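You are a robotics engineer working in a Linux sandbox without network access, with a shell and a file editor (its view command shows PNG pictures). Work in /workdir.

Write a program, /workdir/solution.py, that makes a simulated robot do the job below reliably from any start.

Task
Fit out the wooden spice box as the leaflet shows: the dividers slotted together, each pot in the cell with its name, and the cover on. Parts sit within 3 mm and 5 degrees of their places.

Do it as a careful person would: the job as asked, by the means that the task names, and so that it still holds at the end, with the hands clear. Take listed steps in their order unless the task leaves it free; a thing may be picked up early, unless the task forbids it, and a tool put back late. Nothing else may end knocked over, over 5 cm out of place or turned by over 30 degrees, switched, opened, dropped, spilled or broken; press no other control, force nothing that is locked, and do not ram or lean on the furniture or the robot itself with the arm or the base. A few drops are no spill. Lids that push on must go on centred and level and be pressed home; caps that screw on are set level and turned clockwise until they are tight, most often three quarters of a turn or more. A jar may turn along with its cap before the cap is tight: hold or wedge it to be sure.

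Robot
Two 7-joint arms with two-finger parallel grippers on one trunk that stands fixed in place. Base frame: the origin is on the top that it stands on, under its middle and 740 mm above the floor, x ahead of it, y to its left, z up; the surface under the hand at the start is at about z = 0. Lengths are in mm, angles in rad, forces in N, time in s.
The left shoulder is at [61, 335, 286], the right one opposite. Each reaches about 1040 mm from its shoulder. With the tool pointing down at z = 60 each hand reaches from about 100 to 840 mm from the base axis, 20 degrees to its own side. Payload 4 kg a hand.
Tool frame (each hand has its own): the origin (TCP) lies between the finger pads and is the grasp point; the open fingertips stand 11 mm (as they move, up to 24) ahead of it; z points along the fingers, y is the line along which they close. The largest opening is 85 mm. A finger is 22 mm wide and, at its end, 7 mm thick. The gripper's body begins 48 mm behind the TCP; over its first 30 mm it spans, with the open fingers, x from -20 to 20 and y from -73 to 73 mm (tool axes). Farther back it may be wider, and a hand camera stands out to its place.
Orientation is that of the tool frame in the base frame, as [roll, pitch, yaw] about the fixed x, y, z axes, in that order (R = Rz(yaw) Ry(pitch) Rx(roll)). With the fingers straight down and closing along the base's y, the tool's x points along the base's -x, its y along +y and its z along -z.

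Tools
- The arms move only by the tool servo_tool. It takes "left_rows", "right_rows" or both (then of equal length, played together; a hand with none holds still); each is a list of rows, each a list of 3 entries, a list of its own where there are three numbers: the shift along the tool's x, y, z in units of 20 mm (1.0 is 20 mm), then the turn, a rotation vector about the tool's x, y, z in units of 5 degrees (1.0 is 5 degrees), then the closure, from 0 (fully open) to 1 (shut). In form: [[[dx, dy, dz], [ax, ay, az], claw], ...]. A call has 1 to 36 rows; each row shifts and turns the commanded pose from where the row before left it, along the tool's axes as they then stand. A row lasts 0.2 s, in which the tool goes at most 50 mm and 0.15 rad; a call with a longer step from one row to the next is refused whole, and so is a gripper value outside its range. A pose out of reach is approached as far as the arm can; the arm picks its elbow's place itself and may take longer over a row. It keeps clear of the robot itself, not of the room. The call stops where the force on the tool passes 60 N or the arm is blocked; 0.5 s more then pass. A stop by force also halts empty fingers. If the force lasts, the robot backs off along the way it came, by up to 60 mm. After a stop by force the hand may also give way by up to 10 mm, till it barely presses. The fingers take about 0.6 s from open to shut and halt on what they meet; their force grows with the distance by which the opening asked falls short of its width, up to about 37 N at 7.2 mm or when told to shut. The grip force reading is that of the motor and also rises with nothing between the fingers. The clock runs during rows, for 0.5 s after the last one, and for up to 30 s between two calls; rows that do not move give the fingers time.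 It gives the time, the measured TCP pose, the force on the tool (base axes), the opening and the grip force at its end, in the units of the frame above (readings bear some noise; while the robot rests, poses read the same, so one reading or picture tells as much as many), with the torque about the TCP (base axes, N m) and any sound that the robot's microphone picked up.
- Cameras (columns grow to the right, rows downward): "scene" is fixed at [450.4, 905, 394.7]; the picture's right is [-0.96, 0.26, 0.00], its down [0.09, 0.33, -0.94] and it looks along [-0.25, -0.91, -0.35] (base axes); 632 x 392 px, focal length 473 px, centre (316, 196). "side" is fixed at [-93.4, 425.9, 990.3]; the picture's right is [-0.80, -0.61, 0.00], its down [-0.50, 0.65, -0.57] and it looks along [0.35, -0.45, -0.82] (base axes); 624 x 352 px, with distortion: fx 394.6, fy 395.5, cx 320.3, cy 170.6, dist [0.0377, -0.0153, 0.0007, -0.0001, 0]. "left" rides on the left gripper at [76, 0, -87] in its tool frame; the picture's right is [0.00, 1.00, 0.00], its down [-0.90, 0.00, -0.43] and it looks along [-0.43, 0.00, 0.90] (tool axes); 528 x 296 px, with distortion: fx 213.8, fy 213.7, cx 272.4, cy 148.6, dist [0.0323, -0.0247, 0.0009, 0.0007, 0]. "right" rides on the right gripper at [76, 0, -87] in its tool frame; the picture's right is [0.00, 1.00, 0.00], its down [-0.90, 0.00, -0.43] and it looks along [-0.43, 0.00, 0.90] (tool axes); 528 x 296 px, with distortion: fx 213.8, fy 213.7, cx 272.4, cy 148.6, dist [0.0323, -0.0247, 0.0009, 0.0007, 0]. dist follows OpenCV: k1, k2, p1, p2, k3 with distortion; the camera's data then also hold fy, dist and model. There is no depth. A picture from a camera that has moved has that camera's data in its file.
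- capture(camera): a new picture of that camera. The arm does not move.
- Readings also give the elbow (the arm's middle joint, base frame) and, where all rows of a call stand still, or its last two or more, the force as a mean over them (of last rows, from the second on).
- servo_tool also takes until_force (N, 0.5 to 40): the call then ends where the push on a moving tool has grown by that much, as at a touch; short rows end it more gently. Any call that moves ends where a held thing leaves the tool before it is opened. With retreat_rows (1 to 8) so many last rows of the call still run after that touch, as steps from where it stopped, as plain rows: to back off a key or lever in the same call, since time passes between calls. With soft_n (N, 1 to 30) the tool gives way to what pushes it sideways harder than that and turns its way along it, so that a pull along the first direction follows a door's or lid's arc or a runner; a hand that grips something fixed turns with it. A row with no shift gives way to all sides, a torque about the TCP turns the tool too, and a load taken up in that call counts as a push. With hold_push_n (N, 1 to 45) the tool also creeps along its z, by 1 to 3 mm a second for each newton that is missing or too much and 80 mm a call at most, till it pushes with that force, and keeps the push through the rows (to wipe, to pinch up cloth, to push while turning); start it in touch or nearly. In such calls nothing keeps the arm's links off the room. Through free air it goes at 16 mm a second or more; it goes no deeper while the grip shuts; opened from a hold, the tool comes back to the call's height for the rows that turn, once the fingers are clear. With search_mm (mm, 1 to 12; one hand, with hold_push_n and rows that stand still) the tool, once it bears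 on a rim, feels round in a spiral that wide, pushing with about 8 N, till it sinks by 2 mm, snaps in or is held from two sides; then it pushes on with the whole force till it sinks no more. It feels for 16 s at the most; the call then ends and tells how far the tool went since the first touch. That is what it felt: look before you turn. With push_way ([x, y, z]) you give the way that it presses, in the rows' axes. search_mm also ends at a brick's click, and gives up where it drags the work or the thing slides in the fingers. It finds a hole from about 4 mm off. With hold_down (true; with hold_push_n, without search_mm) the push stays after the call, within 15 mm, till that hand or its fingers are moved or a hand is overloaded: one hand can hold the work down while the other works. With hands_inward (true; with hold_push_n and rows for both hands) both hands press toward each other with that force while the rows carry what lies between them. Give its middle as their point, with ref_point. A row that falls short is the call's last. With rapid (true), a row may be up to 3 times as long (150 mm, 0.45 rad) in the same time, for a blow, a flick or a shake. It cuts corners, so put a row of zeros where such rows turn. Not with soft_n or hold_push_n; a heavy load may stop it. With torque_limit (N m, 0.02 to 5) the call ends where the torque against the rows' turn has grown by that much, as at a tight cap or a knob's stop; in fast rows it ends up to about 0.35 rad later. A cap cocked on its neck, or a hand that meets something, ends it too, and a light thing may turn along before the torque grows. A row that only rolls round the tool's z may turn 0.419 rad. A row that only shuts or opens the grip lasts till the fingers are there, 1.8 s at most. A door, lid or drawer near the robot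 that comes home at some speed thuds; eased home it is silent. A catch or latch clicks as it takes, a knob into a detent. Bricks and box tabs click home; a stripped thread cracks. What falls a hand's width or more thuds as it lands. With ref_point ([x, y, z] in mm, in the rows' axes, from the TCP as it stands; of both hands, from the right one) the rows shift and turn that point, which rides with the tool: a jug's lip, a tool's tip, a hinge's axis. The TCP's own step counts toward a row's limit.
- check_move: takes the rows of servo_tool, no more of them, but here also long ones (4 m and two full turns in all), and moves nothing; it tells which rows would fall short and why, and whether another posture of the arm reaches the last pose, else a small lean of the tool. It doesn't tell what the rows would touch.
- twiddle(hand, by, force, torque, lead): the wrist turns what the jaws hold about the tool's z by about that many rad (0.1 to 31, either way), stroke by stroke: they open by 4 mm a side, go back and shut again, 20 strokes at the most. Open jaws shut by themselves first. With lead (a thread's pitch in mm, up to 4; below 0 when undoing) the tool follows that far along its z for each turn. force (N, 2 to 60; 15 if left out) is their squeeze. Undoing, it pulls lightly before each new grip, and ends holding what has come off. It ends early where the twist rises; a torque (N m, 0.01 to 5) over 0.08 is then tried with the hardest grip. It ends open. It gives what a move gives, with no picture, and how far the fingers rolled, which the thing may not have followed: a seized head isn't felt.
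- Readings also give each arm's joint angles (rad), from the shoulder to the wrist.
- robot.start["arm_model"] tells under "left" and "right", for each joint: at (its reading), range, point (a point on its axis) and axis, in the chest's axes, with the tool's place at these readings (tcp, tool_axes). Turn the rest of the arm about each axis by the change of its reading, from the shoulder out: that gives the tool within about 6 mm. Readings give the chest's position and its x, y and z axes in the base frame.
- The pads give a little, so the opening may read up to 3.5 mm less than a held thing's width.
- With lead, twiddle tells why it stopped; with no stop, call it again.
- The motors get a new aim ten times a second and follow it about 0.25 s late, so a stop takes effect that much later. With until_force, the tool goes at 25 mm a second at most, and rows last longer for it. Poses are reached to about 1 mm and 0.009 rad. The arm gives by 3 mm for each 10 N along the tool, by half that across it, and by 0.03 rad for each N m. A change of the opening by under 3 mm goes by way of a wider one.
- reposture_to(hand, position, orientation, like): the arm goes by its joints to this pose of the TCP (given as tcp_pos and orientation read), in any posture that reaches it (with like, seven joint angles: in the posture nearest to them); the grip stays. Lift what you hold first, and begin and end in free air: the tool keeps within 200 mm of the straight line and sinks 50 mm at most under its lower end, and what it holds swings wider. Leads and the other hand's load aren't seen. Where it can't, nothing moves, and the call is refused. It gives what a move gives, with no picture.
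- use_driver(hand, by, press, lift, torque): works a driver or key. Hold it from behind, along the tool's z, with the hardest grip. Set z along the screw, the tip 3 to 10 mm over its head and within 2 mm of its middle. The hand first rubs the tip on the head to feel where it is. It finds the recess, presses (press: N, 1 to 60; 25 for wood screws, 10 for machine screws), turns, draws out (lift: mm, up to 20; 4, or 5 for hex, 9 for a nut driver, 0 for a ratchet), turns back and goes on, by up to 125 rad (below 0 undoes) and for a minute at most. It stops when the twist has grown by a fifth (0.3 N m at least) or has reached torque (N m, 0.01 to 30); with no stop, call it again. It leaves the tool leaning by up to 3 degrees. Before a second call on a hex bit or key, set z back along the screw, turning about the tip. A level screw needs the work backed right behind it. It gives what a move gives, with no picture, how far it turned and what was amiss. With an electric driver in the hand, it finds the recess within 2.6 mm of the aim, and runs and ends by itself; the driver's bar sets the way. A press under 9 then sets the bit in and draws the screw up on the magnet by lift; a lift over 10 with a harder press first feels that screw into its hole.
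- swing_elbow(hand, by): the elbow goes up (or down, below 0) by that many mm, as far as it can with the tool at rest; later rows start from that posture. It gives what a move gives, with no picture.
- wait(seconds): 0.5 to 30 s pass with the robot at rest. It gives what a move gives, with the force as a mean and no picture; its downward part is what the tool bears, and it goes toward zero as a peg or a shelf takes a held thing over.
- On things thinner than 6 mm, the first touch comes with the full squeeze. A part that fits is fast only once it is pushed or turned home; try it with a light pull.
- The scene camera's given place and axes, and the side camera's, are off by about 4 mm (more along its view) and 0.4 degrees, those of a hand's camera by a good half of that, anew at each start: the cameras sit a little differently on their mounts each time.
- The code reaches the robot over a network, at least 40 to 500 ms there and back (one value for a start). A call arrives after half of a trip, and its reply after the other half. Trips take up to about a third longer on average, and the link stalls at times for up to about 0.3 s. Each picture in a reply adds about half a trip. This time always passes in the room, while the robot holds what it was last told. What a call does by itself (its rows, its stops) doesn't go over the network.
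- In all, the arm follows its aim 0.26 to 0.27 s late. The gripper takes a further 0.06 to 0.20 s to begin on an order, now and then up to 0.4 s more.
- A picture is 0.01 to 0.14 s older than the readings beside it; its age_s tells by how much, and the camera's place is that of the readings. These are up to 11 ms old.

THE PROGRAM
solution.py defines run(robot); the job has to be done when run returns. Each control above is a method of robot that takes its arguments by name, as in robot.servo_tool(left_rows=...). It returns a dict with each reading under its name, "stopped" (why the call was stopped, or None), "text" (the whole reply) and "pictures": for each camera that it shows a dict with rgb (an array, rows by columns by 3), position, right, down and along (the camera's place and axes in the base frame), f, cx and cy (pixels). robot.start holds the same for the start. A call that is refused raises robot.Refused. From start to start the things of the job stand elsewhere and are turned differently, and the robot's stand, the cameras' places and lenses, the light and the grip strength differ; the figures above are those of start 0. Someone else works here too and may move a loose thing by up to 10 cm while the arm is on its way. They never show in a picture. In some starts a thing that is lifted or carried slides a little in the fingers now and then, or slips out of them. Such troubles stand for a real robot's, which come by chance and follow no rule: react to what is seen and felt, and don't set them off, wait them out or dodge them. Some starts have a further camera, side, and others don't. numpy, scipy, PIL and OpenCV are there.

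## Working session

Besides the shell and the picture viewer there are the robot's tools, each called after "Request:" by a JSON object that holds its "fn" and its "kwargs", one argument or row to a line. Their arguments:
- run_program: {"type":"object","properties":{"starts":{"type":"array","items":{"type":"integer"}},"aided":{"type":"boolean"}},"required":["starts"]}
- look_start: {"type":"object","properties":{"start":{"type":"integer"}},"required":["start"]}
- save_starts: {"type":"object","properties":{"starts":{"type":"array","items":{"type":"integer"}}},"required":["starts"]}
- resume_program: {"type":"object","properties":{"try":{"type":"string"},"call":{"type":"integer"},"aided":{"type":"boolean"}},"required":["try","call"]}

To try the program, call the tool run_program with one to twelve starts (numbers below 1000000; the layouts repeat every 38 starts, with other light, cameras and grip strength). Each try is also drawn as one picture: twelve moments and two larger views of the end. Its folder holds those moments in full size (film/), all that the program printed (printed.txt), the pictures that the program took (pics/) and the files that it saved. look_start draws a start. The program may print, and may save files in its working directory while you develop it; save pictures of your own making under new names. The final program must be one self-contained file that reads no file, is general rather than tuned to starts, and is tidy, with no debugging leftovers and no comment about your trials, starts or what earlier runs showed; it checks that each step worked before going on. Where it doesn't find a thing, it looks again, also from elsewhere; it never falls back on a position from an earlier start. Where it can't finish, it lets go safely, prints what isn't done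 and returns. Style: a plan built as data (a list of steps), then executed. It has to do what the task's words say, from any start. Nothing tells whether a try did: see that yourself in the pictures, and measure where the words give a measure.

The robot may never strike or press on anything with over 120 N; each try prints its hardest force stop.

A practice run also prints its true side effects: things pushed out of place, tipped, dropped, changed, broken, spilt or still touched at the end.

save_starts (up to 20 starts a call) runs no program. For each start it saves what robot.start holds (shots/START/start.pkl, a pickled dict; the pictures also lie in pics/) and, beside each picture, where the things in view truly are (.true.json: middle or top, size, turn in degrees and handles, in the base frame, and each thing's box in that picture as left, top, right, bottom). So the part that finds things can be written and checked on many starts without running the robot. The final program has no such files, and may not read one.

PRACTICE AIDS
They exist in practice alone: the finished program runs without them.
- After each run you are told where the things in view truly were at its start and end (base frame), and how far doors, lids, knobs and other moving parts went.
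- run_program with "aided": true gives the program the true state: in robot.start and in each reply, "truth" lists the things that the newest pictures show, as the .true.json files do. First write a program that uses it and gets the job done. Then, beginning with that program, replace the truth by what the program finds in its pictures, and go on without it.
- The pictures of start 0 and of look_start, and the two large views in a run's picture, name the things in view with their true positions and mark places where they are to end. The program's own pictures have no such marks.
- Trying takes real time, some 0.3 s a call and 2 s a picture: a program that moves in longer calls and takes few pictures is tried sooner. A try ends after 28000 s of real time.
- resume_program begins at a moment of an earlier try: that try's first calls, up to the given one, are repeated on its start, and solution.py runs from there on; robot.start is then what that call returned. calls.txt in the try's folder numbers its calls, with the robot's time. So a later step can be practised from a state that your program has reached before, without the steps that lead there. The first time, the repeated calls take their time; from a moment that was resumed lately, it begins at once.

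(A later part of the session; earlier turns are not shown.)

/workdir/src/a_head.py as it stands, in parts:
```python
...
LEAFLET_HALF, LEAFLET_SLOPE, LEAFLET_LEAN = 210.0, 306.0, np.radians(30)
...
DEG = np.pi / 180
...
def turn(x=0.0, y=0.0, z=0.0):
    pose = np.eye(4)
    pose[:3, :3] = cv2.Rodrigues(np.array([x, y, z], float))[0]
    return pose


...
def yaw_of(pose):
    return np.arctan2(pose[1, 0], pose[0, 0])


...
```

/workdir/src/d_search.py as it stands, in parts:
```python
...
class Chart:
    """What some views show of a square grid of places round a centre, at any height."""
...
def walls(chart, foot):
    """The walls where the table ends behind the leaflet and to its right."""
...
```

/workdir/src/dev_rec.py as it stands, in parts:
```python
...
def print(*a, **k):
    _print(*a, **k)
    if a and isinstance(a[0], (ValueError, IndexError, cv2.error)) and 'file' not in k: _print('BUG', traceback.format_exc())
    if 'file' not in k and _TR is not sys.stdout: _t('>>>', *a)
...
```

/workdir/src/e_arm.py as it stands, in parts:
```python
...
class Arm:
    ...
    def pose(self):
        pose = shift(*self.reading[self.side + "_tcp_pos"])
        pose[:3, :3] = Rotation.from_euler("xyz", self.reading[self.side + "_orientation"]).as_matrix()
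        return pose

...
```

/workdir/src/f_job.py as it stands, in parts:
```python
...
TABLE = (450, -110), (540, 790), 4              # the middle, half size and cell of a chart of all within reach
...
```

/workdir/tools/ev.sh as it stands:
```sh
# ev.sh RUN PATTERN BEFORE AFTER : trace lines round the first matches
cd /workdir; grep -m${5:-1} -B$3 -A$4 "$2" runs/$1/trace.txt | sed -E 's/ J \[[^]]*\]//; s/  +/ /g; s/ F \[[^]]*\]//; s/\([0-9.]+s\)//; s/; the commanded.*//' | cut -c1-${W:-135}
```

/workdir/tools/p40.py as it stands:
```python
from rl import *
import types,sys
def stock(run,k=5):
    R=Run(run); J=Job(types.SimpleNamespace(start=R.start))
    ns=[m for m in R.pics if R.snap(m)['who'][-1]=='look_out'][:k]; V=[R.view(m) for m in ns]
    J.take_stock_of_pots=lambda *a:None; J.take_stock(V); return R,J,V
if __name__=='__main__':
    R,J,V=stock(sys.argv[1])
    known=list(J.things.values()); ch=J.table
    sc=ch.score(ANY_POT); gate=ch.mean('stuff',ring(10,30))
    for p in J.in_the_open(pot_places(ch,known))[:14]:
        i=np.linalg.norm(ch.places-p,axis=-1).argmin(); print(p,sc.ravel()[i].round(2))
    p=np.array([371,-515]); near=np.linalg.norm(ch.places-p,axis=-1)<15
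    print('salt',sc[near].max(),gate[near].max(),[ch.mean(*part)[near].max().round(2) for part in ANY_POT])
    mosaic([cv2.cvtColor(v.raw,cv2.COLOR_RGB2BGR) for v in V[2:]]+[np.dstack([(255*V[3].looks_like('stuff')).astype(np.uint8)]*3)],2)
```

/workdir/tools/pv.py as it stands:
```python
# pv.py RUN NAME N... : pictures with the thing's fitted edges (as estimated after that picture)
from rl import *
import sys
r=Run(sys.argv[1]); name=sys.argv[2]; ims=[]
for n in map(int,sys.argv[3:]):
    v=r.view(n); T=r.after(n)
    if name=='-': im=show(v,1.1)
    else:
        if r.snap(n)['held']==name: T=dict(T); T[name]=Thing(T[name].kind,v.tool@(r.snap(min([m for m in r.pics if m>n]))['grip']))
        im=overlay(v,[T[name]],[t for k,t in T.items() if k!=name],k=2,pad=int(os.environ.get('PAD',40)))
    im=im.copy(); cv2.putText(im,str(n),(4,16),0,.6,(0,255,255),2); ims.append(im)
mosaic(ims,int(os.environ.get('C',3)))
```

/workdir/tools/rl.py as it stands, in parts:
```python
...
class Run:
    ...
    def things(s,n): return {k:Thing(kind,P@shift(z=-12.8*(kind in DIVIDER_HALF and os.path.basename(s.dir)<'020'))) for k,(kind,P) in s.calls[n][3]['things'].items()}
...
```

Request:
{"fn": "run_program", "kwargs": {
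  "starts": [111,112,118,120,122,126,133,137,141,144,147,151]
}}

```text
start 111: the program ran to its end; ended at 568 s after 347 calls; force stops 0; side effects: none; picture: runs/034_start111/film.png
truly, at the start (base frame, mm): wooden spice box middle [241.0, -87.0, 19.0], turned 66.0 degrees; long divider middle [372.0, 402.0, 25.0], turned -92.0 degrees; short divider middle [324.0, 404.0, 25.0], turned -92.0 degrees; short divider middle [420.0, 400.0, 25.0], turned -92.0 degrees; turmeric pot middle [407.0, -350.0, 36.0], turned -77.0 degrees; chilli pot middle [449.0, -200.0, 24.0], turned -89.0 degrees; cardamom pot middle [408.0, -435.0, 36.0], turned -147.0 degrees; salt pot middle [510.0, -322.0, 24.0], turned 2.0 degrees; mustard pot middle [249.0, -299.0, 24.0], turned -117.0 degrees; cumin pot middle [404.0, -31.0, 24.0], turned -78.0 degrees; glazed cover middle [232.0, 183.0, 37.0], turned 73.0 degrees; spice box leaflet middle [594.0, -24.0, 133.0], turned -91.0 degrees; jar board middle [365.0, -350.0, 6.0], turned -90.0 degrees; divider board middle [367.0, 282.0, 11.0], turned -92.0 degrees
truly, at the end (base frame, mm): wooden spice box middle [241.0, -87.0, 19.0], turned 66.0 degrees; long divider middle [241.0, -88.0, 21.0], turned 66.0 degrees; short divider middle [254.0, -58.0, 21.0], turned 156.0 degrees; short divider middle [227.0, -117.0, 21.0], turned 156.0 degrees; turmeric pot middle [187.0, -132.0, 32.0], turned 65.0 degrees; chilli pot middle [211.0, -72.0, 32.0], turned 67.0 degrees; cardamom pot middle [237.0, -15.0, 32.0], turned 67.0 degrees; salt pot middle [243.0, -159.0, 32.0], turned 66.0 degrees; mustard pot middle [270.0, -100.0, 32.0], turned 66.0 degrees; cumin pot middle [296.0, -41.0, 32.0], turned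 66.0 degrees; glazed cover middle [241.0, -88.0, 61.0], turned -114.0 degrees
Done: install the long divider
Done: install the left divider
Done: install the right divider
Done: install the turmeric
Done: install the chilli
Done: install the cardamom
Done: install the salt
Done: install the mustard
the cumin is not between the fingers
Done: install the cumin
Done: look over the turmeric
Done: look over the chilli
Done: look over the cardamom
Done: look over the salt
Done: look over the mustard
Done: look over the cumin
Done: install the cover
clock 568 calls 347 cpu 66

start 112: the program ran to its end; ended at 549 s after 351 calls; force stops 0; side effects: none; picture: runs/034_start112/film.png
truly, at the start (base frame, mm): wooden spice box middle [372.0, -108.0, 19.0], turned 3.0 degrees; long divider middle [405.0, 353.0, 25.0], turned -88.0 degrees; short divider middle [357.0, 351.0, 25.0], turned -88.0 degrees; short divider middle [453.0, 354.0, 25.0], turned -88.0 degrees; turmeric pot middle [550.0, -379.0, 24.0], turned -19.0 degrees; chilli pot middle [432.0, -399.0, 36.0], turned 33.0 degrees; cardamom pot middle [375.0, -277.0, 36.0], turned -133.0 degrees; salt pot middle [559.0, -467.0, 24.0], turned 100.0 degrees; mustard pot middle [276.0, -469.0, 24.0], turned 156.0 degrees; cumin pot middle [352.0, -576.0, 24.0], turned -65.0 degrees; glazed cover middle [251.0, 147.0, 36.0], turned -66.0 degrees; spice box leaflet middle [628.0, -62.0, 133.0], turned -90.0 degrees; jar board middle [415.0, -400.0, 6.0], turned -90.0 degrees; divider board middle [409.0, 233.0, 11.0], turned -88.0 degrees
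truly, at the end (base frame, mm): wooden spice box middle [303.0, -106.0, 19.0], turned 4.0 degrees; long divider middle [303.0, -106.0, 21.0], turned -176.0 degrees; short divider middle [335.0, -103.0, 21.0], turned 94.0 degrees; short divider middle [271.0, -107.0, 21.0], turned -86.0 degrees; turmeric pot middle [237.0, -79.0, 32.0], turned 4.0 degrees; chilli pot middle [301.0, -74.0, 32.0], turned 3.0 degrees; cardamom pot middle [365.0, -68.0, 32.0], turned 3.0 degrees; salt pot middle [241.0, -141.0, 32.0], turned 3.0 degrees; mustard pot middle [305.0, -137.0, 32.0], turned 4.0 degrees; cumin pot middle [369.0, -133.0, 32.0], turned 4.0 degrees; glazed cover middle [304.0, -106.0, 61.0], turned 4.0 degrees; jar board middle [415.0, -400.0, 6.0], turned -90.0 degrees
the box has moved
Done: install the long divider
Done: install the left divider
Done: install the right divider
Done: install the turmeric
Done: install the chilli
Done: install the cardamom
Done: install the salt
Done: install the mustard
Done: install the cumin
Done: look over the turmeric
Done: look over the chilli
Done: look over the cardamom
Done: look over the salt
Done: look over the mustard
Done: look over the cumin
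Done: install the cover
clock 549 calls 351 cpu 66

start 118: the program ran to its end; ended at 638 s after 369 calls; force stops 0; side effects: none; picture: runs/034_start118/film.png
truly, at the start (base frame, mm): wooden spice box middle [442.0, -300.0, 19.0], turned 141.0 degrees; long divider middle [187.0, 117.0, 25.0], turned -45.0 degrees; short divider middle [153.0, 83.0, 25.0], turned -45.0 degrees; short divider middle [221.0, 151.0, 25.0], turned -45.0 degrees; turmeric pot middle [794.0, -560.0, 24.0], turned -6.0 degrees; chilli pot middle [600.0, -489.0, 25.0], turned 129.0 degrees; cardamom pot middle [627.0, -246.0, 25.0], turned -135.0 degrees; salt pot middle [878.0, -493.0, 24.0], turned -50.0 degrees; mustard pot middle [537.0, -480.0, 24.0], turned -3.0 degrees; cumin pot middle [573.0, -186.0, 24.0], turned 15.0 degrees; glazed cover middle [302.0, -129.0, 40.0], turned 42.0 degrees; divider board middle [272.0, 32.0, 11.0], turned -45.0 degrees; spice box leaflet middle [627.0, -19.0, 133.0], turned -44.0 degrees
truly, at the end (base frame, mm): wooden spice box middle [442.0, -300.0, 19.0], turned 141.0 degrees; long divider middle [443.0, -300.0, 21.0], turned 141.0 degrees; short divider middle [468.0, -320.0, 21.0], turned -129.0 degrees; short divider middle [417.0, -281.0, 21.0], turned -129.0 degrees; turmeric pot middle [471.0, -366.0, 32.0], turned 141.0 degrees; chilli pot middle [423.0, -326.0, 32.0], turned 142.0 degrees; cardamom pot middle [372.0, -285.0, 32.0], turned 140.0 degrees; salt pot middle [512.0, -316.0, 32.0], turned 142.0 degrees; mustard pot middle [464.0, -275.0, 32.0], turned 142.0 degrees; cumin pot middle [413.0, -235.0, 32.0], turned 140.0 degrees; glazed cover middle [443.0, -300.0, 61.0], turned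 141.0 degrees
Done: install the long divider
Done: install the left divider
Done: install the right divider
Done: install the turmeric
Done: install the chilli
Done: install the cardamom
Done: install the salt
Done: install the mustard
Done: install the cumin
Done: look over the turmeric
Done: look over the chilli
Done: look over the cardamom
Done: look over the salt
Done: look over the mustard
Done: look over the cumin
Done: install the cover
clock 638 calls 369 cpu 77

start 120: the program ran to its end; ended at 630 s after 360 calls; force stops 0; side effects: none; picture: runs/034_start120/film.png
truly, at the start (base frame, mm): wooden spice box middle [331.0, -131.0, 19.0], turned -86.0 degrees; long divider middle [415.0, 350.0, 25.0], turned -90.0 degrees; short divider middle [367.0, 350.0, 25.0], turned -90.0 degrees; short divider middle [463.0, 350.0, 25.0], turned -90.0 degrees; turmeric pot middle [303.0, -301.0, 24.0], turned 147.0 degrees; chilli pot middle [369.0, -545.0, 30.0], turned -57.0 degrees; cardamom pot middle [484.0, -219.0, 25.0], turned -5.0 degrees; salt pot middle [268.0, -436.0, 24.0], turned -118.0 degrees; mustard pot middle [480.0, -551.0, 29.0], turned -102.0 degrees; cumin pot middle [472.0, -117.0, 24.0], turned 126.0 degrees; glazed cover middle [244.0, 145.0, 36.0], turned -27.0 degrees; spice box leaflet middle [646.0, -73.0, 133.0], turned -89.0 degrees; divider board middle [415.0, 230.0, 11.0], turned -90.0 degrees; jar board middle [415.0, -400.0, 6.0], turned -90.0 degrees
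truly, at the end (base frame, mm): wooden spice box middle [331.0, -130.0, 19.0], turned -86.0 degrees; long divider middle [331.0, -130.0, 21.0], turned -85.0 degrees; short divider middle [334.0, -162.0, 21.0], turned 5.0 degrees; short divider middle [328.0, -99.0, 21.0], turned -176.0 degrees; turmeric pot middle [357.0, -65.0, 32.0], turned -86.0 degrees; chilli pot middle [362.0, -129.0, 32.0], turned -86.0 degrees; cardamom pot middle [367.0, -193.0, 32.0], turned -86.0 degrees; salt pot middle [295.0, -68.0, 32.0], turned -86.0 degrees; mustard pot middle [299.0, -132.0, 32.0], turned -85.0 degrees; cumin pot middle [305.0, -196.0, 32.0], turned -84.0 degrees; glazed cover middle [331.0, -130.0, 61.0], turned -86.0 degrees; jar board middle [415.0, -400.0, 6.0], turned -90.0 degrees
Done: install the long divider
Done: install the left divider
Done: install the right divider
Done: install the turmeric
Done: install the chilli
Done: install the cardamom
Done: install the salt
Done: install the mustard
Done: install the cumin
Done: look over the turmeric
Done: look over the chilli
Done: look over the cardamom
Done: look over the salt
Done: look over the mustard
Done: look over the cumin
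Done: install the cover
clock 630 calls 360 cpu 67

start 122: the program ran to its end; ended at 505 s after 290 calls; force stops 0; side effects: none; picture: runs/034_start122/film.png
truly, at the start (base frame, mm): wooden spice box middle [400.0, -279.0, 19.0], turned -45.0 degrees; long divider middle [122.0, 114.0, 25.0], turned -47.0 degrees; short divider middle [87.0, 81.0, 25.0], turned -47.0 degrees; short divider middle [157.0, 147.0, 25.0], turned -47.0 degrees; turmeric pot middle [524.0, -244.0, 24.0], turned 127.0 degrees; chilli pot middle [706.0, -488.0, 36.0], turned -144.0 degrees; cardamom pot middle [722.0, -295.0, 24.0], turned 62.0 degrees; salt pot middle [448.0, -463.0, 24.0], turned -60.0 degrees; mustard pot middle [696.0, -632.0, 24.0], turned -155.0 degrees; cumin pot middle [678.0, -384.0, 36.0], turned -25.0 degrees; glazed cover middle [251.0, -76.0, 42.0], turned 147.0 degrees; spice box leaflet middle [546.0, 1.0, 133.0], turned -43.0 degrees; divider board middle [204.0, 27.0, 11.0], turned -47.0 degrees; jar board middle [664.0, -455.0, 6.0], turned -40.0 degrees
truly, at the end (base frame, mm): wooden spice box middle [400.0, -279.0, 19.0], turned -45.0 degrees; long divider middle [400.0, -279.0, 21.0], turned -45.0 degrees; short divider middle [377.0, -256.0, 21.0], turned -135.0 degrees; short divider middle [422.0, -302.0, 21.0], turned 45.0 degrees; turmeric pot middle [377.0, -211.0, 32.0], turned -45.0 degrees; chilli pot middle [423.0, -257.0, 32.0], turned -46.0 degrees; cardamom pot middle [467.0, -302.0, 32.0], turned -46.0 degrees; salt pot middle [332.0, -256.0, 32.0], turned -45.0 degrees; mustard pot middle [377.0, -304.0, 32.0], turned -45.0 degrees; cumin pot middle [422.0, -347.0, 32.0], turned -46.0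 degrees; glazed cover middle [400.0, -280.0, 61.0], turned 135.0 degrees
Done: install the long divider
Done: install the left divider
Done: install the right divider
Done: install the turmeric
Done: install the chilli
Done: install the cardamom
Done: install the salt
Done: install the mustard
Done: install the cumin
Done: look over the turmeric
Done: look over the chilli
Done: look over the cardamom
Done: look over the salt
Done: look over the mustard
Done: look over the cumin
Done: install the cover
clock 505 calls 290 cpu 60

start 126: the program ran to its end; ended at 589 s after 372 calls; force stops 0; side effects: none; picture: runs/034_start126/film.png
truly, at the start (base frame, mm): wooden spice box middle [328.0, -131.0, 19.0], turned 75.0 degrees; long divider middle [415.0, 350.0, 25.0], turned -90.0 degrees; short divider middle [367.0, 350.0, 25.0], turned -90.0 degrees; short divider middle [463.0, 350.0, 25.0], turned -90.0 degrees; turmeric pot middle [294.0, -341.0, 24.0], turned -110.0 degrees; chilli pot middle [501.0, -560.0, 24.0], turned 112.0 degrees; cardamom pot middle [476.0, -97.0, 24.0], turned -29.0 degrees; salt pot middle [521.0, -356.0, 30.0], turned 118.0 degrees; mustard pot middle [556.0, -469.0, 25.0], turned -93.0 degrees; cumin pot middle [365.0, -578.0, 24.0], turned -58.0 degrees; glazed cover middle [315.0, 124.0, 40.0], turned -173.0 degrees; spice box leaflet middle [636.0, -41.0, 133.0], turned -89.0 degrees; jar board middle [415.0, -400.0, 6.0], turned -90.0 degrees; divider board middle [415.0, 230.0, 11.0], turned -90.0 degrees
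truly, at the end (base frame, mm): wooden spice box middle [328.0, -131.0, 19.0], turned 75.0 degrees; long divider middle [328.0, -131.0, 21.0], turned 76.0 degrees; short divider middle [320.0, -162.0, 21.0], turned 165.0 degrees; short divider middle [336.0, -100.0, 21.0], turned -15.0 degrees; turmeric pot middle [281.0, -184.0, 32.0], turned 75.0 degrees; chilli pot middle [298.0, -122.0, 32.0], turned 75.0 degrees; cardamom pot middle [314.0, -61.0, 32.0], turned 76.0 degrees; salt pot middle [342.0, -200.0, 32.0], turned 75.0 degrees; mustard pot middle [360.0, -138.0, 32.0], turned 76.0 degrees; cumin pot middle [376.0, -76.0, 32.0], turned 76.0 degrees; glazed cover middle [328.0, -131.0, 61.0], turned 75.0 degrees; jar board middle [415.0, -400.0, 6.0], turned -90.0 degrees
Done: install the long divider
Done: install the left divider
Done: install the right divider
Done: install the turmeric
Done: install the chilli
Done: install the cardamom
Done: install the salt
Done: install the mustard
Done: install the cumin
Done: look over the turmeric
Done: look over the chilli
Done: look over the cardamom
Done: look over the salt
Done: look over the mustard
Done: look over the cumin
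Done: install the cover
clock 589 calls 372 cpu 76

start 133: the program ran to its end; ended at 633 s after 375 calls; force stops 0; side effects: none; picture: runs/034_start133/film.png
truly, at the start (base frame, mm): wooden spice box middle [185.0, 20.0, 19.0], turned -90.0 degrees; long divider middle [273.0, 488.0, 25.0], turned -93.0 degrees; short divider middle [225.0, 491.0, 25.0], turned -93.0 degrees; short divider middle [320.0, 485.0, 25.0], turned -93.0 degrees; turmeric pot middle [269.0, -404.0, 28.0], turned -5.0 degrees; chilli pot middle [250.0, -298.0, 36.0], turned 1.0 degrees; cardamom pot middle [189.0, -420.0, 24.0], turned -105.0 degrees; salt pot middle [331.0, -56.0, 24.0], turned 0.0 degrees; mustard pot middle [223.0, -134.0, 36.0], turned -98.0 degrees; cumin pot middle [112.0, -235.0, 24.0], turned -132.0 degrees; glazed cover middle [411.0, 446.0, 36.0], turned -94.0 degrees; spice box leaflet middle [487.0, 59.0, 133.0], turned -89.0 degrees; divider board middle [266.0, 368.0, 11.0], turned -93.0 degrees; jar board middle [265.0, -250.0, 6.0], turned -90.0 degrees
truly, at the end (base frame, mm): wooden spice box middle [185.0, 20.0, 19.0], turned -90.0 degrees; long divider middle [185.0, 20.0, 21.0], turned 90.0 degrees; short divider middle [185.0, 52.0, 21.0], turned 180.0 degrees; short divider middle [186.0, -12.0, 21.0], turned -180.0 degrees; turmeric pot middle [217.0, 84.0, 32.0], turned -89.0 degrees; chilli pot middle [217.0, 20.0, 32.0], turned -90.0 degrees; cardamom pot middle [217.0, -45.0, 32.0], turned -90.0 degrees; salt pot middle [152.0, 84.0, 32.0], turned -89.0 degrees; mustard pot middle [153.0, 19.0, 32.0], turned -90.0 degrees; cumin pot middle [153.0, -45.0, 32.0], turned -90.0 degrees; glazed cover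 middle [185.0, 19.0, 61.0], turned -90.0 degrees
Done: install the long divider
Done: install the left divider
Done: install the right divider
Done: install the turmeric
Done: install the chilli
Done: install the cardamom
Done: install the salt
the mustard has moved
Done: install the mustard
Done: install the cumin
Done: look over the turmeric
Done: look over the chilli
Done: look over the cardamom
Done: look over the salt
Done: look over the mustard
Done: look over the cumin
Done: install the cover
clock 633 calls 375 cpu 67

start 137: the program ran to its end; ended at 531 s after 335 calls; force stops 0; side effects: none; picture: runs/034_start137/film.png
truly, at the start (base frame, mm): wooden spice box middle [268.0, -141.0, 19.0], turned -33.0 degrees; long divider middle [409.0, 351.0, 25.0], turned -92.0 degrees; short divider middle [362.0, 353.0, 25.0], turned -92.0 degrees; short divider middle [457.0, 350.0, 25.0], turned -92.0 degrees; turmeric pot middle [466.0, -114.0, 24.0], turned 126.0 degrees; chilli pot middle [304.0, -533.0, 24.0], turned 168.0 degrees; cardamom pot middle [552.0, -514.0, 24.0], turned 146.0 degrees; salt pot middle [304.0, -443.0, 29.0], turned 78.0 degrees; mustard pot middle [400.0, -563.0, 24.0], turned -77.0 degrees; cumin pot middle [296.0, -361.0, 24.0], turned -98.0 degrees; glazed cover middle [253.0, 156.0, 37.0], turned 149.0 degrees; spice box leaflet middle [633.0, -27.0, 133.0], turned -85.0 degrees; jar board middle [415.0, -400.0, 6.0], turned -90.0 degrees; divider board middle [406.0, 231.0, 11.0], turned -92.0 degrees
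truly, at the end (base frame, mm): wooden spice box middle [268.0, -141.0, 19.0], turned -33.0 degrees; long divider middle [267.0, -142.0, 21.0], turned 147.0 degrees; short divider middle [294.0, -159.0, 21.0], turned 57.0 degrees; short divider middle [241.0, -124.0, 21.0], turned -123.0 degrees; turmeric pot middle [232.0, -79.0, 32.0], turned -33.0 degrees; chilli pot middle [285.0, -115.0, 32.0], turned -34.0 degrees; cardamom pot middle [339.0, -150.0, 32.0], turned -34.0 degrees; salt pot middle [197.0, -133.0, 32.0], turned -33.0 degrees; mustard pot middle [251.0, -168.0, 32.0], turned -34.0 degrees; cumin pot middle [304.0, -203.0, 32.0], turned -33.0 degrees; glazed cover middle [268.0, -141.0, 61.0], turned 147.0 degrees; jar board middle [415.0, -400.0, 6.0], turned -90.0 degrees
Done: install the long divider
Done: install the left divider
Done: install the right divider
Done: install the turmeric
Done: install the chilli
Done: install the cardamom
Done: install the salt
Done: install the mustard
Done: install the cumin
Done: look over the turmeric
Done: look over the chilli
Done: look over the cardamom
Done: look over the salt
Done: look over the mustard
Done: look over the cumin
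Done: install the cover
clock 531 calls 335 cpu 58

start 141: the program ran to its end; ended at 638 s after 350 calls; force stops 0; side effects: none; picture: runs/034_start141/film.png
truly, at the start (base frame, mm): wooden spice box middle [231.0, -140.0, 19.0], turned -87.0 degrees; long divider middle [323.0, 352.0, 25.0], turned -92.0 degrees; short divider middle [275.0, 354.0, 25.0], turned -92.0 degrees; short divider middle [371.0, 350.0, 25.0], turned -92.0 degrees; turmeric pot middle [444.0, -352.0, 24.0], turned 13.0 degrees; chilli pot middle [179.0, -454.0, 25.0], turned 88.0 degrees; cardamom pot middle [257.0, -563.0, 24.0], turned -129.0 degrees; salt pot middle [361.0, -388.0, 36.0], turned 93.0 degrees; mustard pot middle [348.0, -309.0, 36.0], turned 56.0 degrees; cumin pot middle [183.0, -342.0, 24.0], turned -93.0 degrees; glazed cover middle [214.0, 119.0, 39.0], turned -90.0 degrees; spice box leaflet middle [536.0, -82.0, 133.0], turned -93.0 degrees; jar board middle [315.0, -400.0, 6.0], turned -90.0 degrees
truly, at the end (base frame, mm): wooden spice box middle [231.0, -140.0, 19.0], turned -87.0 degrees; long divider middle [231.0, -140.0, 21.0], turned 93.0 degrees; short divider middle [230.0, -109.0, 21.0], turned 3.0 degrees; short divider middle [233.0, -172.0, 21.0], turned -177.0 degrees; turmeric pot middle [261.0, -76.0, 32.0], turned -87.0 degrees; chilli pot middle [263.0, -139.0, 32.0], turned -88.0 degrees; cardamom pot middle [267.0, -204.0, 32.0], turned -88.0 degrees; salt pot middle [196.0, -78.0, 32.0], turned -87.0 degrees; mustard pot middle [199.0, -141.0, 32.0], turned -87.0 degrees; cumin pot middle [202.0, -206.0, 32.0], turned -88.0 degrees; glazed cover middle [232.0, -141.0, 61.0], turned -87.0 degrees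; jar board middle [315.0, -400.0, 6.0], turned -90.0 degrees
Done: install the long divider
Done: install the left divider
Done: install the right divider
Done: install the turmeric
the right arm was stopped: stopped in row 8 (right hand): the arm was blocked (hand on something outside); the commanded pose is now the measured one
the right arm was stopped: stopped in row 3 (right hand): the arm was blocked (hand on something outside); the commanded pose is now the measured one
Done: install the chilli
the cardamom has moved
Done: install the cardamom
Done: install the salt
Done: install the mustard
Done: install the cumin
Done: look over the turmeric
Done: look over the chilli
Done: look over the cardamom
Done: look over the salt
Done: look over the mustard
Done: look over the cumin
Done: install the cover
clock 638 calls 350 cpu 72

start 144: the program ran to its end; ended at 583 s after 351 calls; force stops 0; side effects: none; picture: runs/034_start144/film.png
truly, at the start (base frame, mm): wooden spice box middle [491.0, -221.0, 19.0], turned 140.0 degrees; long divider middle [117.0, 117.0, 25.0], turned -45.0 degrees; short divider middle [83.0, 83.0, 25.0], turned -45.0 degrees; short divider middle [151.0, 151.0, 25.0], turned -45.0 degrees; turmeric pot middle [754.0, -443.0, 36.0], turned -26.0 degrees; chilli pot middle [712.0, -569.0, 30.0], turned -145.0 degrees; cardamom pot middle [552.0, -500.0, 24.0], turned -60.0 degrees; salt pot middle [423.0, -331.0, 24.0], turned -157.0 degrees; mustard pot middle [647.0, -487.0, 36.0], turned -45.0 degrees; cumin pot middle [313.0, -233.0, 24.0], turned -37.0 degrees; glazed cover middle [207.0, -100.0, 41.0], turned 57.0 degrees; spice box leaflet middle [580.0, -34.0, 133.0], turned -45.0 degrees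; jar board middle [644.0, -426.0, 6.0], turned -44.0 degrees
truly, at the end (base frame, mm): wooden spice box middle [491.0, -221.0, 19.0], turned 140.0 degrees; long divider middle [491.0, -221.0, 21.0], turned -40.0 degrees; short divider middle [466.0, -200.0, 21.0], turned -130.0 degrees; short divider middle [516.0, -241.0, 21.0], turned 50.0 degrees; turmeric pot middle [520.0, -287.0, 32.0], turned 140.0 degrees; chilli pot middle [471.0, -246.0, 32.0], turned 140.0 degrees; cardamom pot middle [421.0, -204.0, 32.0], turned 140.0 degrees; salt pot middle [560.0, -237.0, 32.0], turned 140.0 degrees; mustard pot middle [511.0, -196.0, 32.0], turned 140.0 degrees; cumin pot middle [463.0, -154.0, 32.0], turned 140.0 degrees; glazed cover middle [491.0, -220.0, 61.0], turned -40.0 degrees
Done: install the long divider
the left divider is not between the fingers
Done: install the left divider
Done: install the right divider
Done: install the turmeric
Done: install the chilli
Done: install the cardamom
Done: install the salt
Done: install the mustard
Done: install the cumin
Done: look over the turmeric
Done: look over the chilli
Done: look over the cardamom
Done: look over the salt
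Done: look over the mustard
Done: look over the cumin
Done: install the cover
clock 583 calls 351 cpu 67

start 147: the program ran to its end; ended at 754 s after 400 calls; force stops 0; side effects: none; picture: runs/034_start147/film.png
truly, at the start (base frame, mm): wooden spice box middle [394.0, -287.0, 19.0], turned -58.0 degrees; long divider middle [124.0, 121.0, 25.0], turned -43.0 degrees; short divider middle [91.0, 86.0, 25.0], turned -43.0 degrees; short divider middle [156.0, 156.0, 25.0], turned -43.0 degrees; turmeric pot middle [695.0, -541.0, 36.0], turned 128.0 degrees; chilli pot middle [517.0, -487.0, 24.0], turned -139.0 degrees; cardamom pot middle [579.0, -274.0, 30.0], turned 28.0 degrees; salt pot middle [587.0, -557.0, 24.0], turned 100.0 degrees; mustard pot middle [831.0, -451.0, 24.0], turned -3.0 degrees; cumin pot middle [718.0, -380.0, 36.0], turned 157.0 degrees; glazed cover middle [265.0, -52.0, 42.0], turned 140.0 degrees; spice box leaflet middle [565.0, -17.0, 133.0], turned -47.0 degrees; divider board middle [211.0, 39.0, 11.0], turned -43.0 degrees; jar board middle [653.0, -417.0, 6.0], turned -41.0 degrees
truly, at the end (base frame, mm): wooden spice box middle [394.0, -287.0, 19.0], turned -58.0 degrees; long divider middle [395.0, -287.0, 21.0], turned -58.0 degrees; short divider middle [412.0, -314.0, 21.0], turned -148.0 degrees; short divider middle [378.0, -259.0, 21.0], turned 32.0 degrees; turmeric pot middle [388.0, -217.0, 32.0], turned -58.0 degrees; chilli pot middle [422.0, -269.0, 32.0], turned -58.0 degrees; cardamom pot middle [456.0, -325.0, 32.0], turned -59.0 degrees; salt pot middle [334.0, -251.0, 32.0], turned -59.0 degrees; mustard pot middle [366.0, -304.0, 32.0], turned -58.0 degrees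; cumin pot middle [403.0, -360.0, 32.0], turned -58.0 degrees; glazed cover middle [395.0, -287.0, 61.0], turned 122.0 degrees
Done: install the long divider
Done: install the left divider
Done: install the right divider
Done: install the turmeric
Done: install the chilli
Done: install the cardamom
the salt is not between the fingers
Done: install the salt
Done: install the mustard
Done: install the cumin
Done: look over the turmeric
Done: look over the chilli
Done: look over the cardamom
Done: look over the salt
Done: look over the mustard
Done: look over the cumin
the cover is not between the fingers
Done: install the cover
clock 754 calls 400 cpu 89

start 151: the program ran to its end; ended at 528 s after 307 calls; force stops 0; side effects: none; picture: runs/034_start151/film.png
truly, at the start (base frame, mm): wooden spice box middle [433.0, -274.0, 19.0], turned 133.0 degrees; long divider middle [116.0, 119.0, 25.0], turned -43.0 degrees; short divider middle [83.0, 84.0, 25.0], turned -43.0 degrees; short divider middle [149.0, 154.0, 25.0], turned -43.0 degrees; turmeric pot middle [680.0, -286.0, 28.0], turned 141.0 degrees; chilli pot middle [795.0, -376.0, 24.0], turned -97.0 degrees; cardamom pot middle [696.0, -537.0, 36.0], turned 12.0 degrees; salt pot middle [624.0, -488.0, 36.0], turned 125.0 degrees; mustard pot middle [601.0, -325.0, 36.0], turned 31.0 degrees; cumin pot middle [497.0, -438.0, 24.0], turned 35.0 degrees; glazed cover middle [262.0, -61.0, 42.0], turned 138.0 degrees; spice box leaflet middle [582.0, -15.0, 133.0], turned -45.0 degrees; jar board middle [647.0, -414.0, 6.0], turned -45.0 degrees; divider board middle [203.0, 37.0, 11.0], turned -43.0 degrees
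truly, at the end (base frame, mm): wooden spice box middle [434.0, -274.0, 19.0], turned 133.0 degrees; long divider middle [434.0, -274.0, 21.0], turned -46.0 degrees; short divider middle [412.0, -251.0, 21.0], turned -137.0 degrees; short divider middle [456.0, -296.0, 21.0], turned 43.0 degrees; turmeric pot middle [456.0, -343.0, 32.0], turned 134.0 degrees; chilli pot middle [411.0, -296.0, 32.0], turned 134.0 degrees; cardamom pot middle [367.0, -248.0, 32.0], turned 134.0 degrees; salt pot middle [501.0, -299.0, 32.0], turned 132.0 degrees; mustard pot middle [458.0, -252.0, 32.0], turned 134.0 degrees; cumin pot middle [413.0, -204.0, 32.0], turned 134.0 degrees; glazed cover middle [434.0, -273.0, 61.0], turned 133.0 degrees
Done: install the long divider
Done: install the left divider
Done: install the right divider
Done: install the turmeric
Done: install the chilli
Done: install the cardamom
Done: install the salt
Done: install the mustard
Done: install the cumin
Done: look over the turmeric
Done: look over the chilli
Done: look over the cardamom
Done: look over the salt
Done: look over the mustard
Done: look over the cumin
Done: install the cover
clock 528 calls 307 cpu 60
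```

```bash
cd /workdir; grep -m1 -B22 -A40 "was stopped" runs/034_start141/trace.txt | sed -E 's/  +/ /g; s/\([0-9.]+s\)//; s/; the commanded.*//' | cut -c1-200
```

```text
 refine box 0.67 [ 231.9 -140.4 -0. -87.3 0. ] 
 locate box [ 231.9 -140.4 -0. -87.3 0. ] 
 refine turmeric 0.87 [261.6 -75.7 8.5 -87.6 0. ] 
 sits turmeric True [ 0.8 0.8 -0. -0. 0. -0.3] 
>>> Done: install the turmeric
 plan chilli right open 58 least 0 tool [ 179.5 -468.2 49. ] lean 29 
#159 306s go>travel>go r[19] [ 179.1 -518.2 134.5] F [ 0.2 -0.3 -0.7] gap 58.5 J [-1. 0.5 0.4 2.1 -0.3 1.1 -0. ] 
#160 306s PIC right try_step>install>hover
 refine chilli 0.72 [ 203.4 -454.8 24.5 -92.2 90. ] 
 locate chilli [ 203.4 -454.8 24.5 -92.2 90. ] 
#161 308s install>pick_up>slide r[5] [ 178.5 -481.4 73.5] F [-0.7 -0.1 0.2] gap 58.5 J [-1. 0.6 0.3 2.3 -0.4 0.9 0.1] 
#162 308s PIC right try_step>install>pick_up
 refine chilli 0.74 [ 203.3 -454.8 24.5 -91.9 90. ] 
#163 311s install>pick_up>feel r[9] [ 178.4 -466.6 48.3] F [-0.4 0.4 0.3] gap 58.5 J [-1. 0.6 0.3 2.3 -0.5 0.8 0.1] 
#164 311s PIC right try_step>install>pick_up
 refine chilli 0.67 [ 202.7 -453.5 24.5 -91.9 90. ] 
#165 313s pick_up>take>set_opening r[1] [ 178.5 -466.8 48.4] F [-0.2 -0.7 0.6] gap 48.1 J [-1. 0.6 0.3 2.3 -0.5 0.8 0.1] 
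#166 314s install>pick_up>step r[5] [ 177.8 -466.1 78.4] F [-0.1 -0.5 -0.7] gap 48.1 J [-1. 0.5 0.3 2.3 -0.4 0.9 0.1] 
#167 318s go>travel>go r[17] [ 510.7 -420.7 138.1] F [ 0. 0.4 -1.1] gap 48.1 J [-0.2 0.5 0. 1.7 -0. 0.9 -0.1] 
#168 318s PIC right install>set_aside>glance
 check_hold grip [ 4.7 -23.7 28.3 28.1 111.1 -111.6] 
#169 321s install>set_aside>slide r[9] [ 515.7 -422.8 124.8] F [ 0.5 -0.5 -0.6] gap 48.1 J [-0.2 0.9 0. 1.2 -0. 1.5 -0. ] STOP stopped in row 8 (right hand): the arm was blocked (hand on something out
>>> the right arm was stopped: stopped in row 8 (right hand): the arm was blocked (hand on something outside)
#170 324s install>set_aside>step r[13] [ 518.4 -423.2 82.7] F [-1.4 0.3 -0.6] gap 48.1 J [-0.2 0.9 0. 1.3 -0. 1.4 -0. ] STOP stopped in row 12 (right hand): the arm was blocked
#171 325s let_go>release>set_opening r[1] [ 518.7 -423.7 82.7] F [-0.1 -0.2 -0.1] gap 58.0 J [-0.2 0.9 0. 1.3 -0. 1.4 -0. ] 
#172 326s install>set_aside>let_go r[5] [ 512.4 -422.7 87. ] F [-0.4 1.1 0.1] gap 58.0 J [-0.2 0.9 0. 1.2 -0. 1.4 -0. ] STOP stopped in row 3 (right hand): the arm was blocked (hand on something outsi
>>> the right arm was stopped: stopped in row 3 (right hand): the arm was blocked (hand on something outside)
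#173 327s carry_out>recover>step r[1] [ 512.2 -422.9 87. ] F [0. 0.7 0.4] gap 58.0 J [-0.2 0.9 0. 1.3 -0. 1.4 -0. ] 
#174 329s carry_out>recover>step r[7] [ 512.7 -422.1 124.7] F [-0.3 0.5 0.6] gap 58.0 J [-0.2 0.9 0. 1.2 -0. 1.5 -0. ] 
 plan chilli right open 58 least 0 tool [ 499.1 -445. 59.2] lean 73 
#175 336s go>travel>go r[34] [ 437.3 -518.4 89.7] F [ 0.1 -0.5 0.9] gap 58.0 J [-0.9 1.1 0.4 1.8 -1.2 1.7 -2.3] 
#176 336s PIC right try_step>install>hover
 refine chilli 0.16 [ 517.8 -398.1 55.2 -14.7 90.4] 
 locate chilli [ 518.3 -401.1 24.8 164.3 90. ] 
 plan chilli right open 58 least 0 tool [ 506.6 -438.3 37.2] lean 30 
#177 346s go>travel>go r[24] [ 485.5 -484. 122.9] F [0.4 1.3 0.3] gap 58.0 J [-0.6 0.6 0.1 1.8 -0.7 1. -0.7] 
#178 346s PIC right try_step>install>hover
 refine chilli 0.75 [ 519.1 -399.9 24.7 165.1 90. ] 
 locate chilli [ 519.1 -399.9 24.7 165.1 90. ] 
#179 348s install>pick_up>slide r[5] [ 503.6 -448.6 60.1] F [-1.4 0. -0.4] gap 58.0 J [-0.6 0.8 0.1 1.8 -0.8 0.9 -0.6] 
#180 348s PIC right try_step>install>pick_up
 refine chilli 0.91 [ 518.6 -400.5 25. 165.6 89.4] 
#181 351s install>pick_up>feel r[8] [ 505.2 -439.3 38.7] F [0. 0.6 0.3] gap 58.0 J [-0.5 0.8 0. 1.8 -0.8 0.8 -0.6] 
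#182 351s PIC right try_step>install>pick_up
 refine chilli 0.90 [ 519.1 -400.5 25.6 165.7 90.7] 
#183 352s install>pick_up>feel r[2] [ 508.2 -437.7 37.7] F [ 0.2 -0.9 -0.7] gap 58.0 J [-0.6 0.8 0. 1.8 -0.8 0.8 -0.6] 
#184 352s PIC right try_step>install>pick_up
 refine chilli 0.91 [ 517.3 -399.3 25. 167.7 90. ] 
#185 354s pick_up>take>set_opening r[1] [ 508.4 -437.7 38. ] F [ 0.2 -0.7 0.3] gap 50.0 J [-0.6 0.8 0. 1.8 -0.8 0.8 -0.6] 
#186 356s install>pick_up>step r[5] [ 507.8 -437.7 68.3] F [ 0.3 0.8 -0.6] gap 50.0 J [-0.6 0.7 0. 1.8 -0.8 0.9 -0.6] 
#187 364s go>travel>go r[34] [ 511.8 -432.3 124.6] F [-0.3 -0.3 -1.7] gap 50.0 J [-1.2 1.3 -1.1 1.4 0.1 1.2 1.8] 
#188 365s go>travel>go r[3] [ 511.3 -432.3 124.6] F [-0.6 -0.2 -1.3] gap 50.0 J [-1.1 1.4 -1.1 1.3 0.2 1.4 1.8] 
#189 368s go>travel>go r[0] [ 511.5 -432.3 125. ] F [-0.1 0.5 -1.2] gap 50.0 J [-0.8 1.1 -0.2 1.3 -0.6 1.6 2.4] 
#190 368s PIC right install>set_aside>glance
 check_hold grip [-27.7 0.9 30.9 37. -52.1 -68.6] 
#191 369s install>set_aside>slide r[3] [ 511.9 -432.8 109.7] F [-0.5 -0.4 0.1] gap 50.0 J [-0.8 1.1 -0.2 1.3 -0.6 1.5 2.4] 
#192 372s install>set_aside>step r[12] [ 511. -432.5 53.6] F [ 0. 0.7 -0.4] gap 50.0 J [-0.8 1.2 -0.2 1.3 -0.6 1.5 2.5] 
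#193 375s install>set_aside>step r[20] [ 512.2 -433.1 41.3] F [0.1 0.1 0.3] gap 50.0 J [-0.8 1.2 -0.2 1.3 -0.6 1.5 2.5] STOP stopped in row 11 (right hand): the force on the tool changed by as much as
#194 376s let_go>release>set_opening r[1] [ 512.2 -433.1 41.3] F [ 0.4 -0.7 -0.4] gap 58.3 J [-0.8 1.2 -0.2 1.3 -0.6 1.5 2.5] 
#195 378s install>set_aside>let_go r[5] [ 511.9 -456.7 91. ] F [-0.2 0.1 0.4] gap 58.3 J [-0.8 1.1 -0.2 1.2 -0.6 1.6 2.4] 
#196 379s carry_out>recover>step r[1] [ 511.9 -456.6 90.7] F [ 0.4 0. -0.1] gap 58.3 J [-0.8 1.1 -0.2 1.2 -0.6 1.6 2.4] 
#197 381s carry_out>recover>step r[7] [ 512.6 -457.6 125.6] F [ 0.6 -0.3 0.2] gap 58.3 J [-0.8 1.1 -0.2 1.2 -0.6 1.6 2.4] 
 plan chilli right open 58 least 0 tool [ 511.5 -420.5 56. ] lean 0 
```

```bash
cd /workdir/tools; cat > p43.py <<'EOF'
from p40 import *
import glob
for d in sorted(glob.glob('/workdir/runs/03[1-4]*/rec.pkl'))[int(sys.argv[1])::2]:
    run=d.split('/')[-2]
    R,J,V=stock(run); foot=J.things['leaflet'].pose@turn(x=LEAFLET_LEAN)
    W=walls(Chart(V,*TABLE),foot)
    print(run,'L%2d'%(int(run.split('start')[1])%38),'foot',foot[:2,3].round(),'%.0f'%(yaw_of(foot)/DEG),'| back dir %.1f off %.0f (foot+%.0f) | right off %.0f'%(np.degrees(np.arctan2(W[0][0][1],W[0][0][0])),W[0][1],W[0][1]-foot[:3,3]@W[0][0],W[1][1]),flush=True)
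EOF
export OMP_NUM_THREADS=1; (python3 -W ignore p43.py 0 > ../tmp/a0.txt & python3 -W ignore p43.py 1 > ../tmp/a1.txt; wait); sort -k2,3 ../tmp/a0.txt ../tmp/a1.txt | cut -c1-170; FIT=1 python3 -W ignore pv.py 034_start141 - 168 176 2>&1 | tail -2
```

```text
031_start76 L 0 foot [502.  -8.] -87 | back dir 0.0 off 702 (foot+200) | right off 816
031_start77 L 1 foot [ 558. -120.] -90 | back dir 0.5 off 752 (foot+195) | right off 870
031_start78 L 2 foot [546. -20.] -88 | back dir 0.5 off 755 (foot+209) | right off 873
032_start2 L 2 foot [546. -20.] -88 | back dir -0.0 off 754 (foot+208) | right off 864
031_start79 L 3 foot [438. -48.] -93 | back dir -0.0 off 650 (foot+212) | right off 864
034_start118 L 4 foot [562. -88.] -44 | back dir 44.0 off 556 (foot+212) | right off 1256
031_start81 L 5 foot [538. -24.] -87 | back dir 0.5 off 752 (foot+214) | right off 874
032_start6 L 6 foot [554. -76.] -88 | back dir -0.0 off 754 (foot+200) | right off 868
034_start120 L 6 foot [554. -76.] -87 | back dir 0.5 off 750 (foot+197) | right off 873
031_start83 L 7 foot [554. -52.] -92 | back dir 0.0 off 754 (foot+200) | right off 872
034_start122 L 8 foot [482. -68.] -44 | back dir 45.0 off 502 (foot+209) | right off 1209
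031_start85 L 9 foot [490. -44.] -92 | back dir 0.0 off 702 (foot+212) | right off 816
032_start9 L 9 foot [490. -44.] -92 | back dir 0.0 off 702 (foot+212) | right off 824
031_start86 L10 foot [486.   0.] -90 | back dir 0.0 off 706 (foot+220) | right off 816
031_start87 L11 foot [550. -68.] -90 | back dir -0.5 off 752 (foot+201) | right off 858
032_start12 L12 foot [546. -40.] -88 | back dir -0.0 off 754 (foot+208) | right off 868
034_start126 L12 foot [542. -40.] -88 | back dir -0.0 off 750 (foot+208) | right off 864
031_start90 L14 foot [494. -44.] -90 | back dir 0.0 off 702 (foot+208) | right off 816
031_start91 L15 foot [522. -40.] -90 | back dir 0.0 off 750 (foot+228) | right off 864
032_start16 L16 foot [542.   0.] -92 | back dir 0.0 off 754 (foot+212) | right off 864
031_start93 L17 foot [542. -72.] -92 | back dir 0.0 off 750 (foot+208) | right off 868
033_start94 L18 foot [534. -40.] -84 | back dir -0.0 off 750 (foot+216) | right off 872
034_start133 L19 foot [390.  60.] -90 | back dir 0.0 off 598 (foot+208) | right off 720
033_start96 L20 foot [486. -68.] -44 | back dir 45.0 off 502 (foot+206) | right off 1215
033_start97 L21 foot [486.  16.] -87 | back dir 0.0 off 702 (foot+216) | right off 820
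032_start22 L22 foot [546. -68.] -93 | back dir -0.0 off 750 (foot+204) | right off 864
033_start98 L22 foot [546. -68.] -93 | back dir -0.0 off 750 (foot+204) | right off 868
034_start137 L23 foot [542. -32.] -86 | back dir 0.0 off 758 (foot+216) | right off 868
033_start100 L24 foot [490. -16.] -90 | back dir 0.0 off 702 (foot+212) | right off 816
033_start101 L25 foot [ 538. -124.] -90 | back dir 0.5 off 755 (foot+218) | right off 870
032_start26 L26 foot [530.  -8.] -92 | back dir -0.5 off 749 (foot+219) | right off 865
033_start102 L26 foot [534.  -8.] -92 | back dir 0.5 off 754 (foot+220) | right off 869
034_start141 L27 foot [442. -76.] -93 | back dir -0.0 off 654 (foot+212) | right off 868
033_start104 L28 foot [534. -20.] -92 | back dir 0.0 off 750 (foot+216) | right off 864
032_start29 L29 foot [542. -88.] -86 | back dir 0.0 off 750 (foot+208) | right off 868
033_start105 L29 foot [542. -92.] -87 | back dir 0.0 off 754 (foot+212) | right off 868
034_start144 L30 foot [514. -96.] -45 | back dir 44.5 off 504 (foot+205) | right off 1205
032_start31 L31 foot [554. -68.] -90 | back dir 0.0 off 750 (foot+196) | right off 868
033_start107 L31 foot [554. -68.] -92 | back dir 0.0 off 750 (foot+196) | right off 868
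033_start108 L32 foot [446. -36.] -88 | back dir -0.0 off 650 (foot+204) | right off 872
034_start147 L33 foot [498. -88.] -46 | back dir 44.5 off 503 (foot+210) | right off 1219
033_start110 L34 foot [550. -80.] -88 | back dir -0.0 off 758 (foot+208) | right off 876
032_start35 L35 foot [498. -24.] -90 | back dir 0.5 off 698 (foot+200) | right off 820
034_start111 L35 foot [498. -24.] -90 | back dir 0.0 off 702 (foot+204) | right off 820
034_start112 L36 foot [534. -56.] -90 | back dir -0.5 off 756 (foot+222) | right off 863
034_start151 L37 foot [510. -80.] -46 | back dir 44.0 off 503 (foot+191) | right off 1201
```

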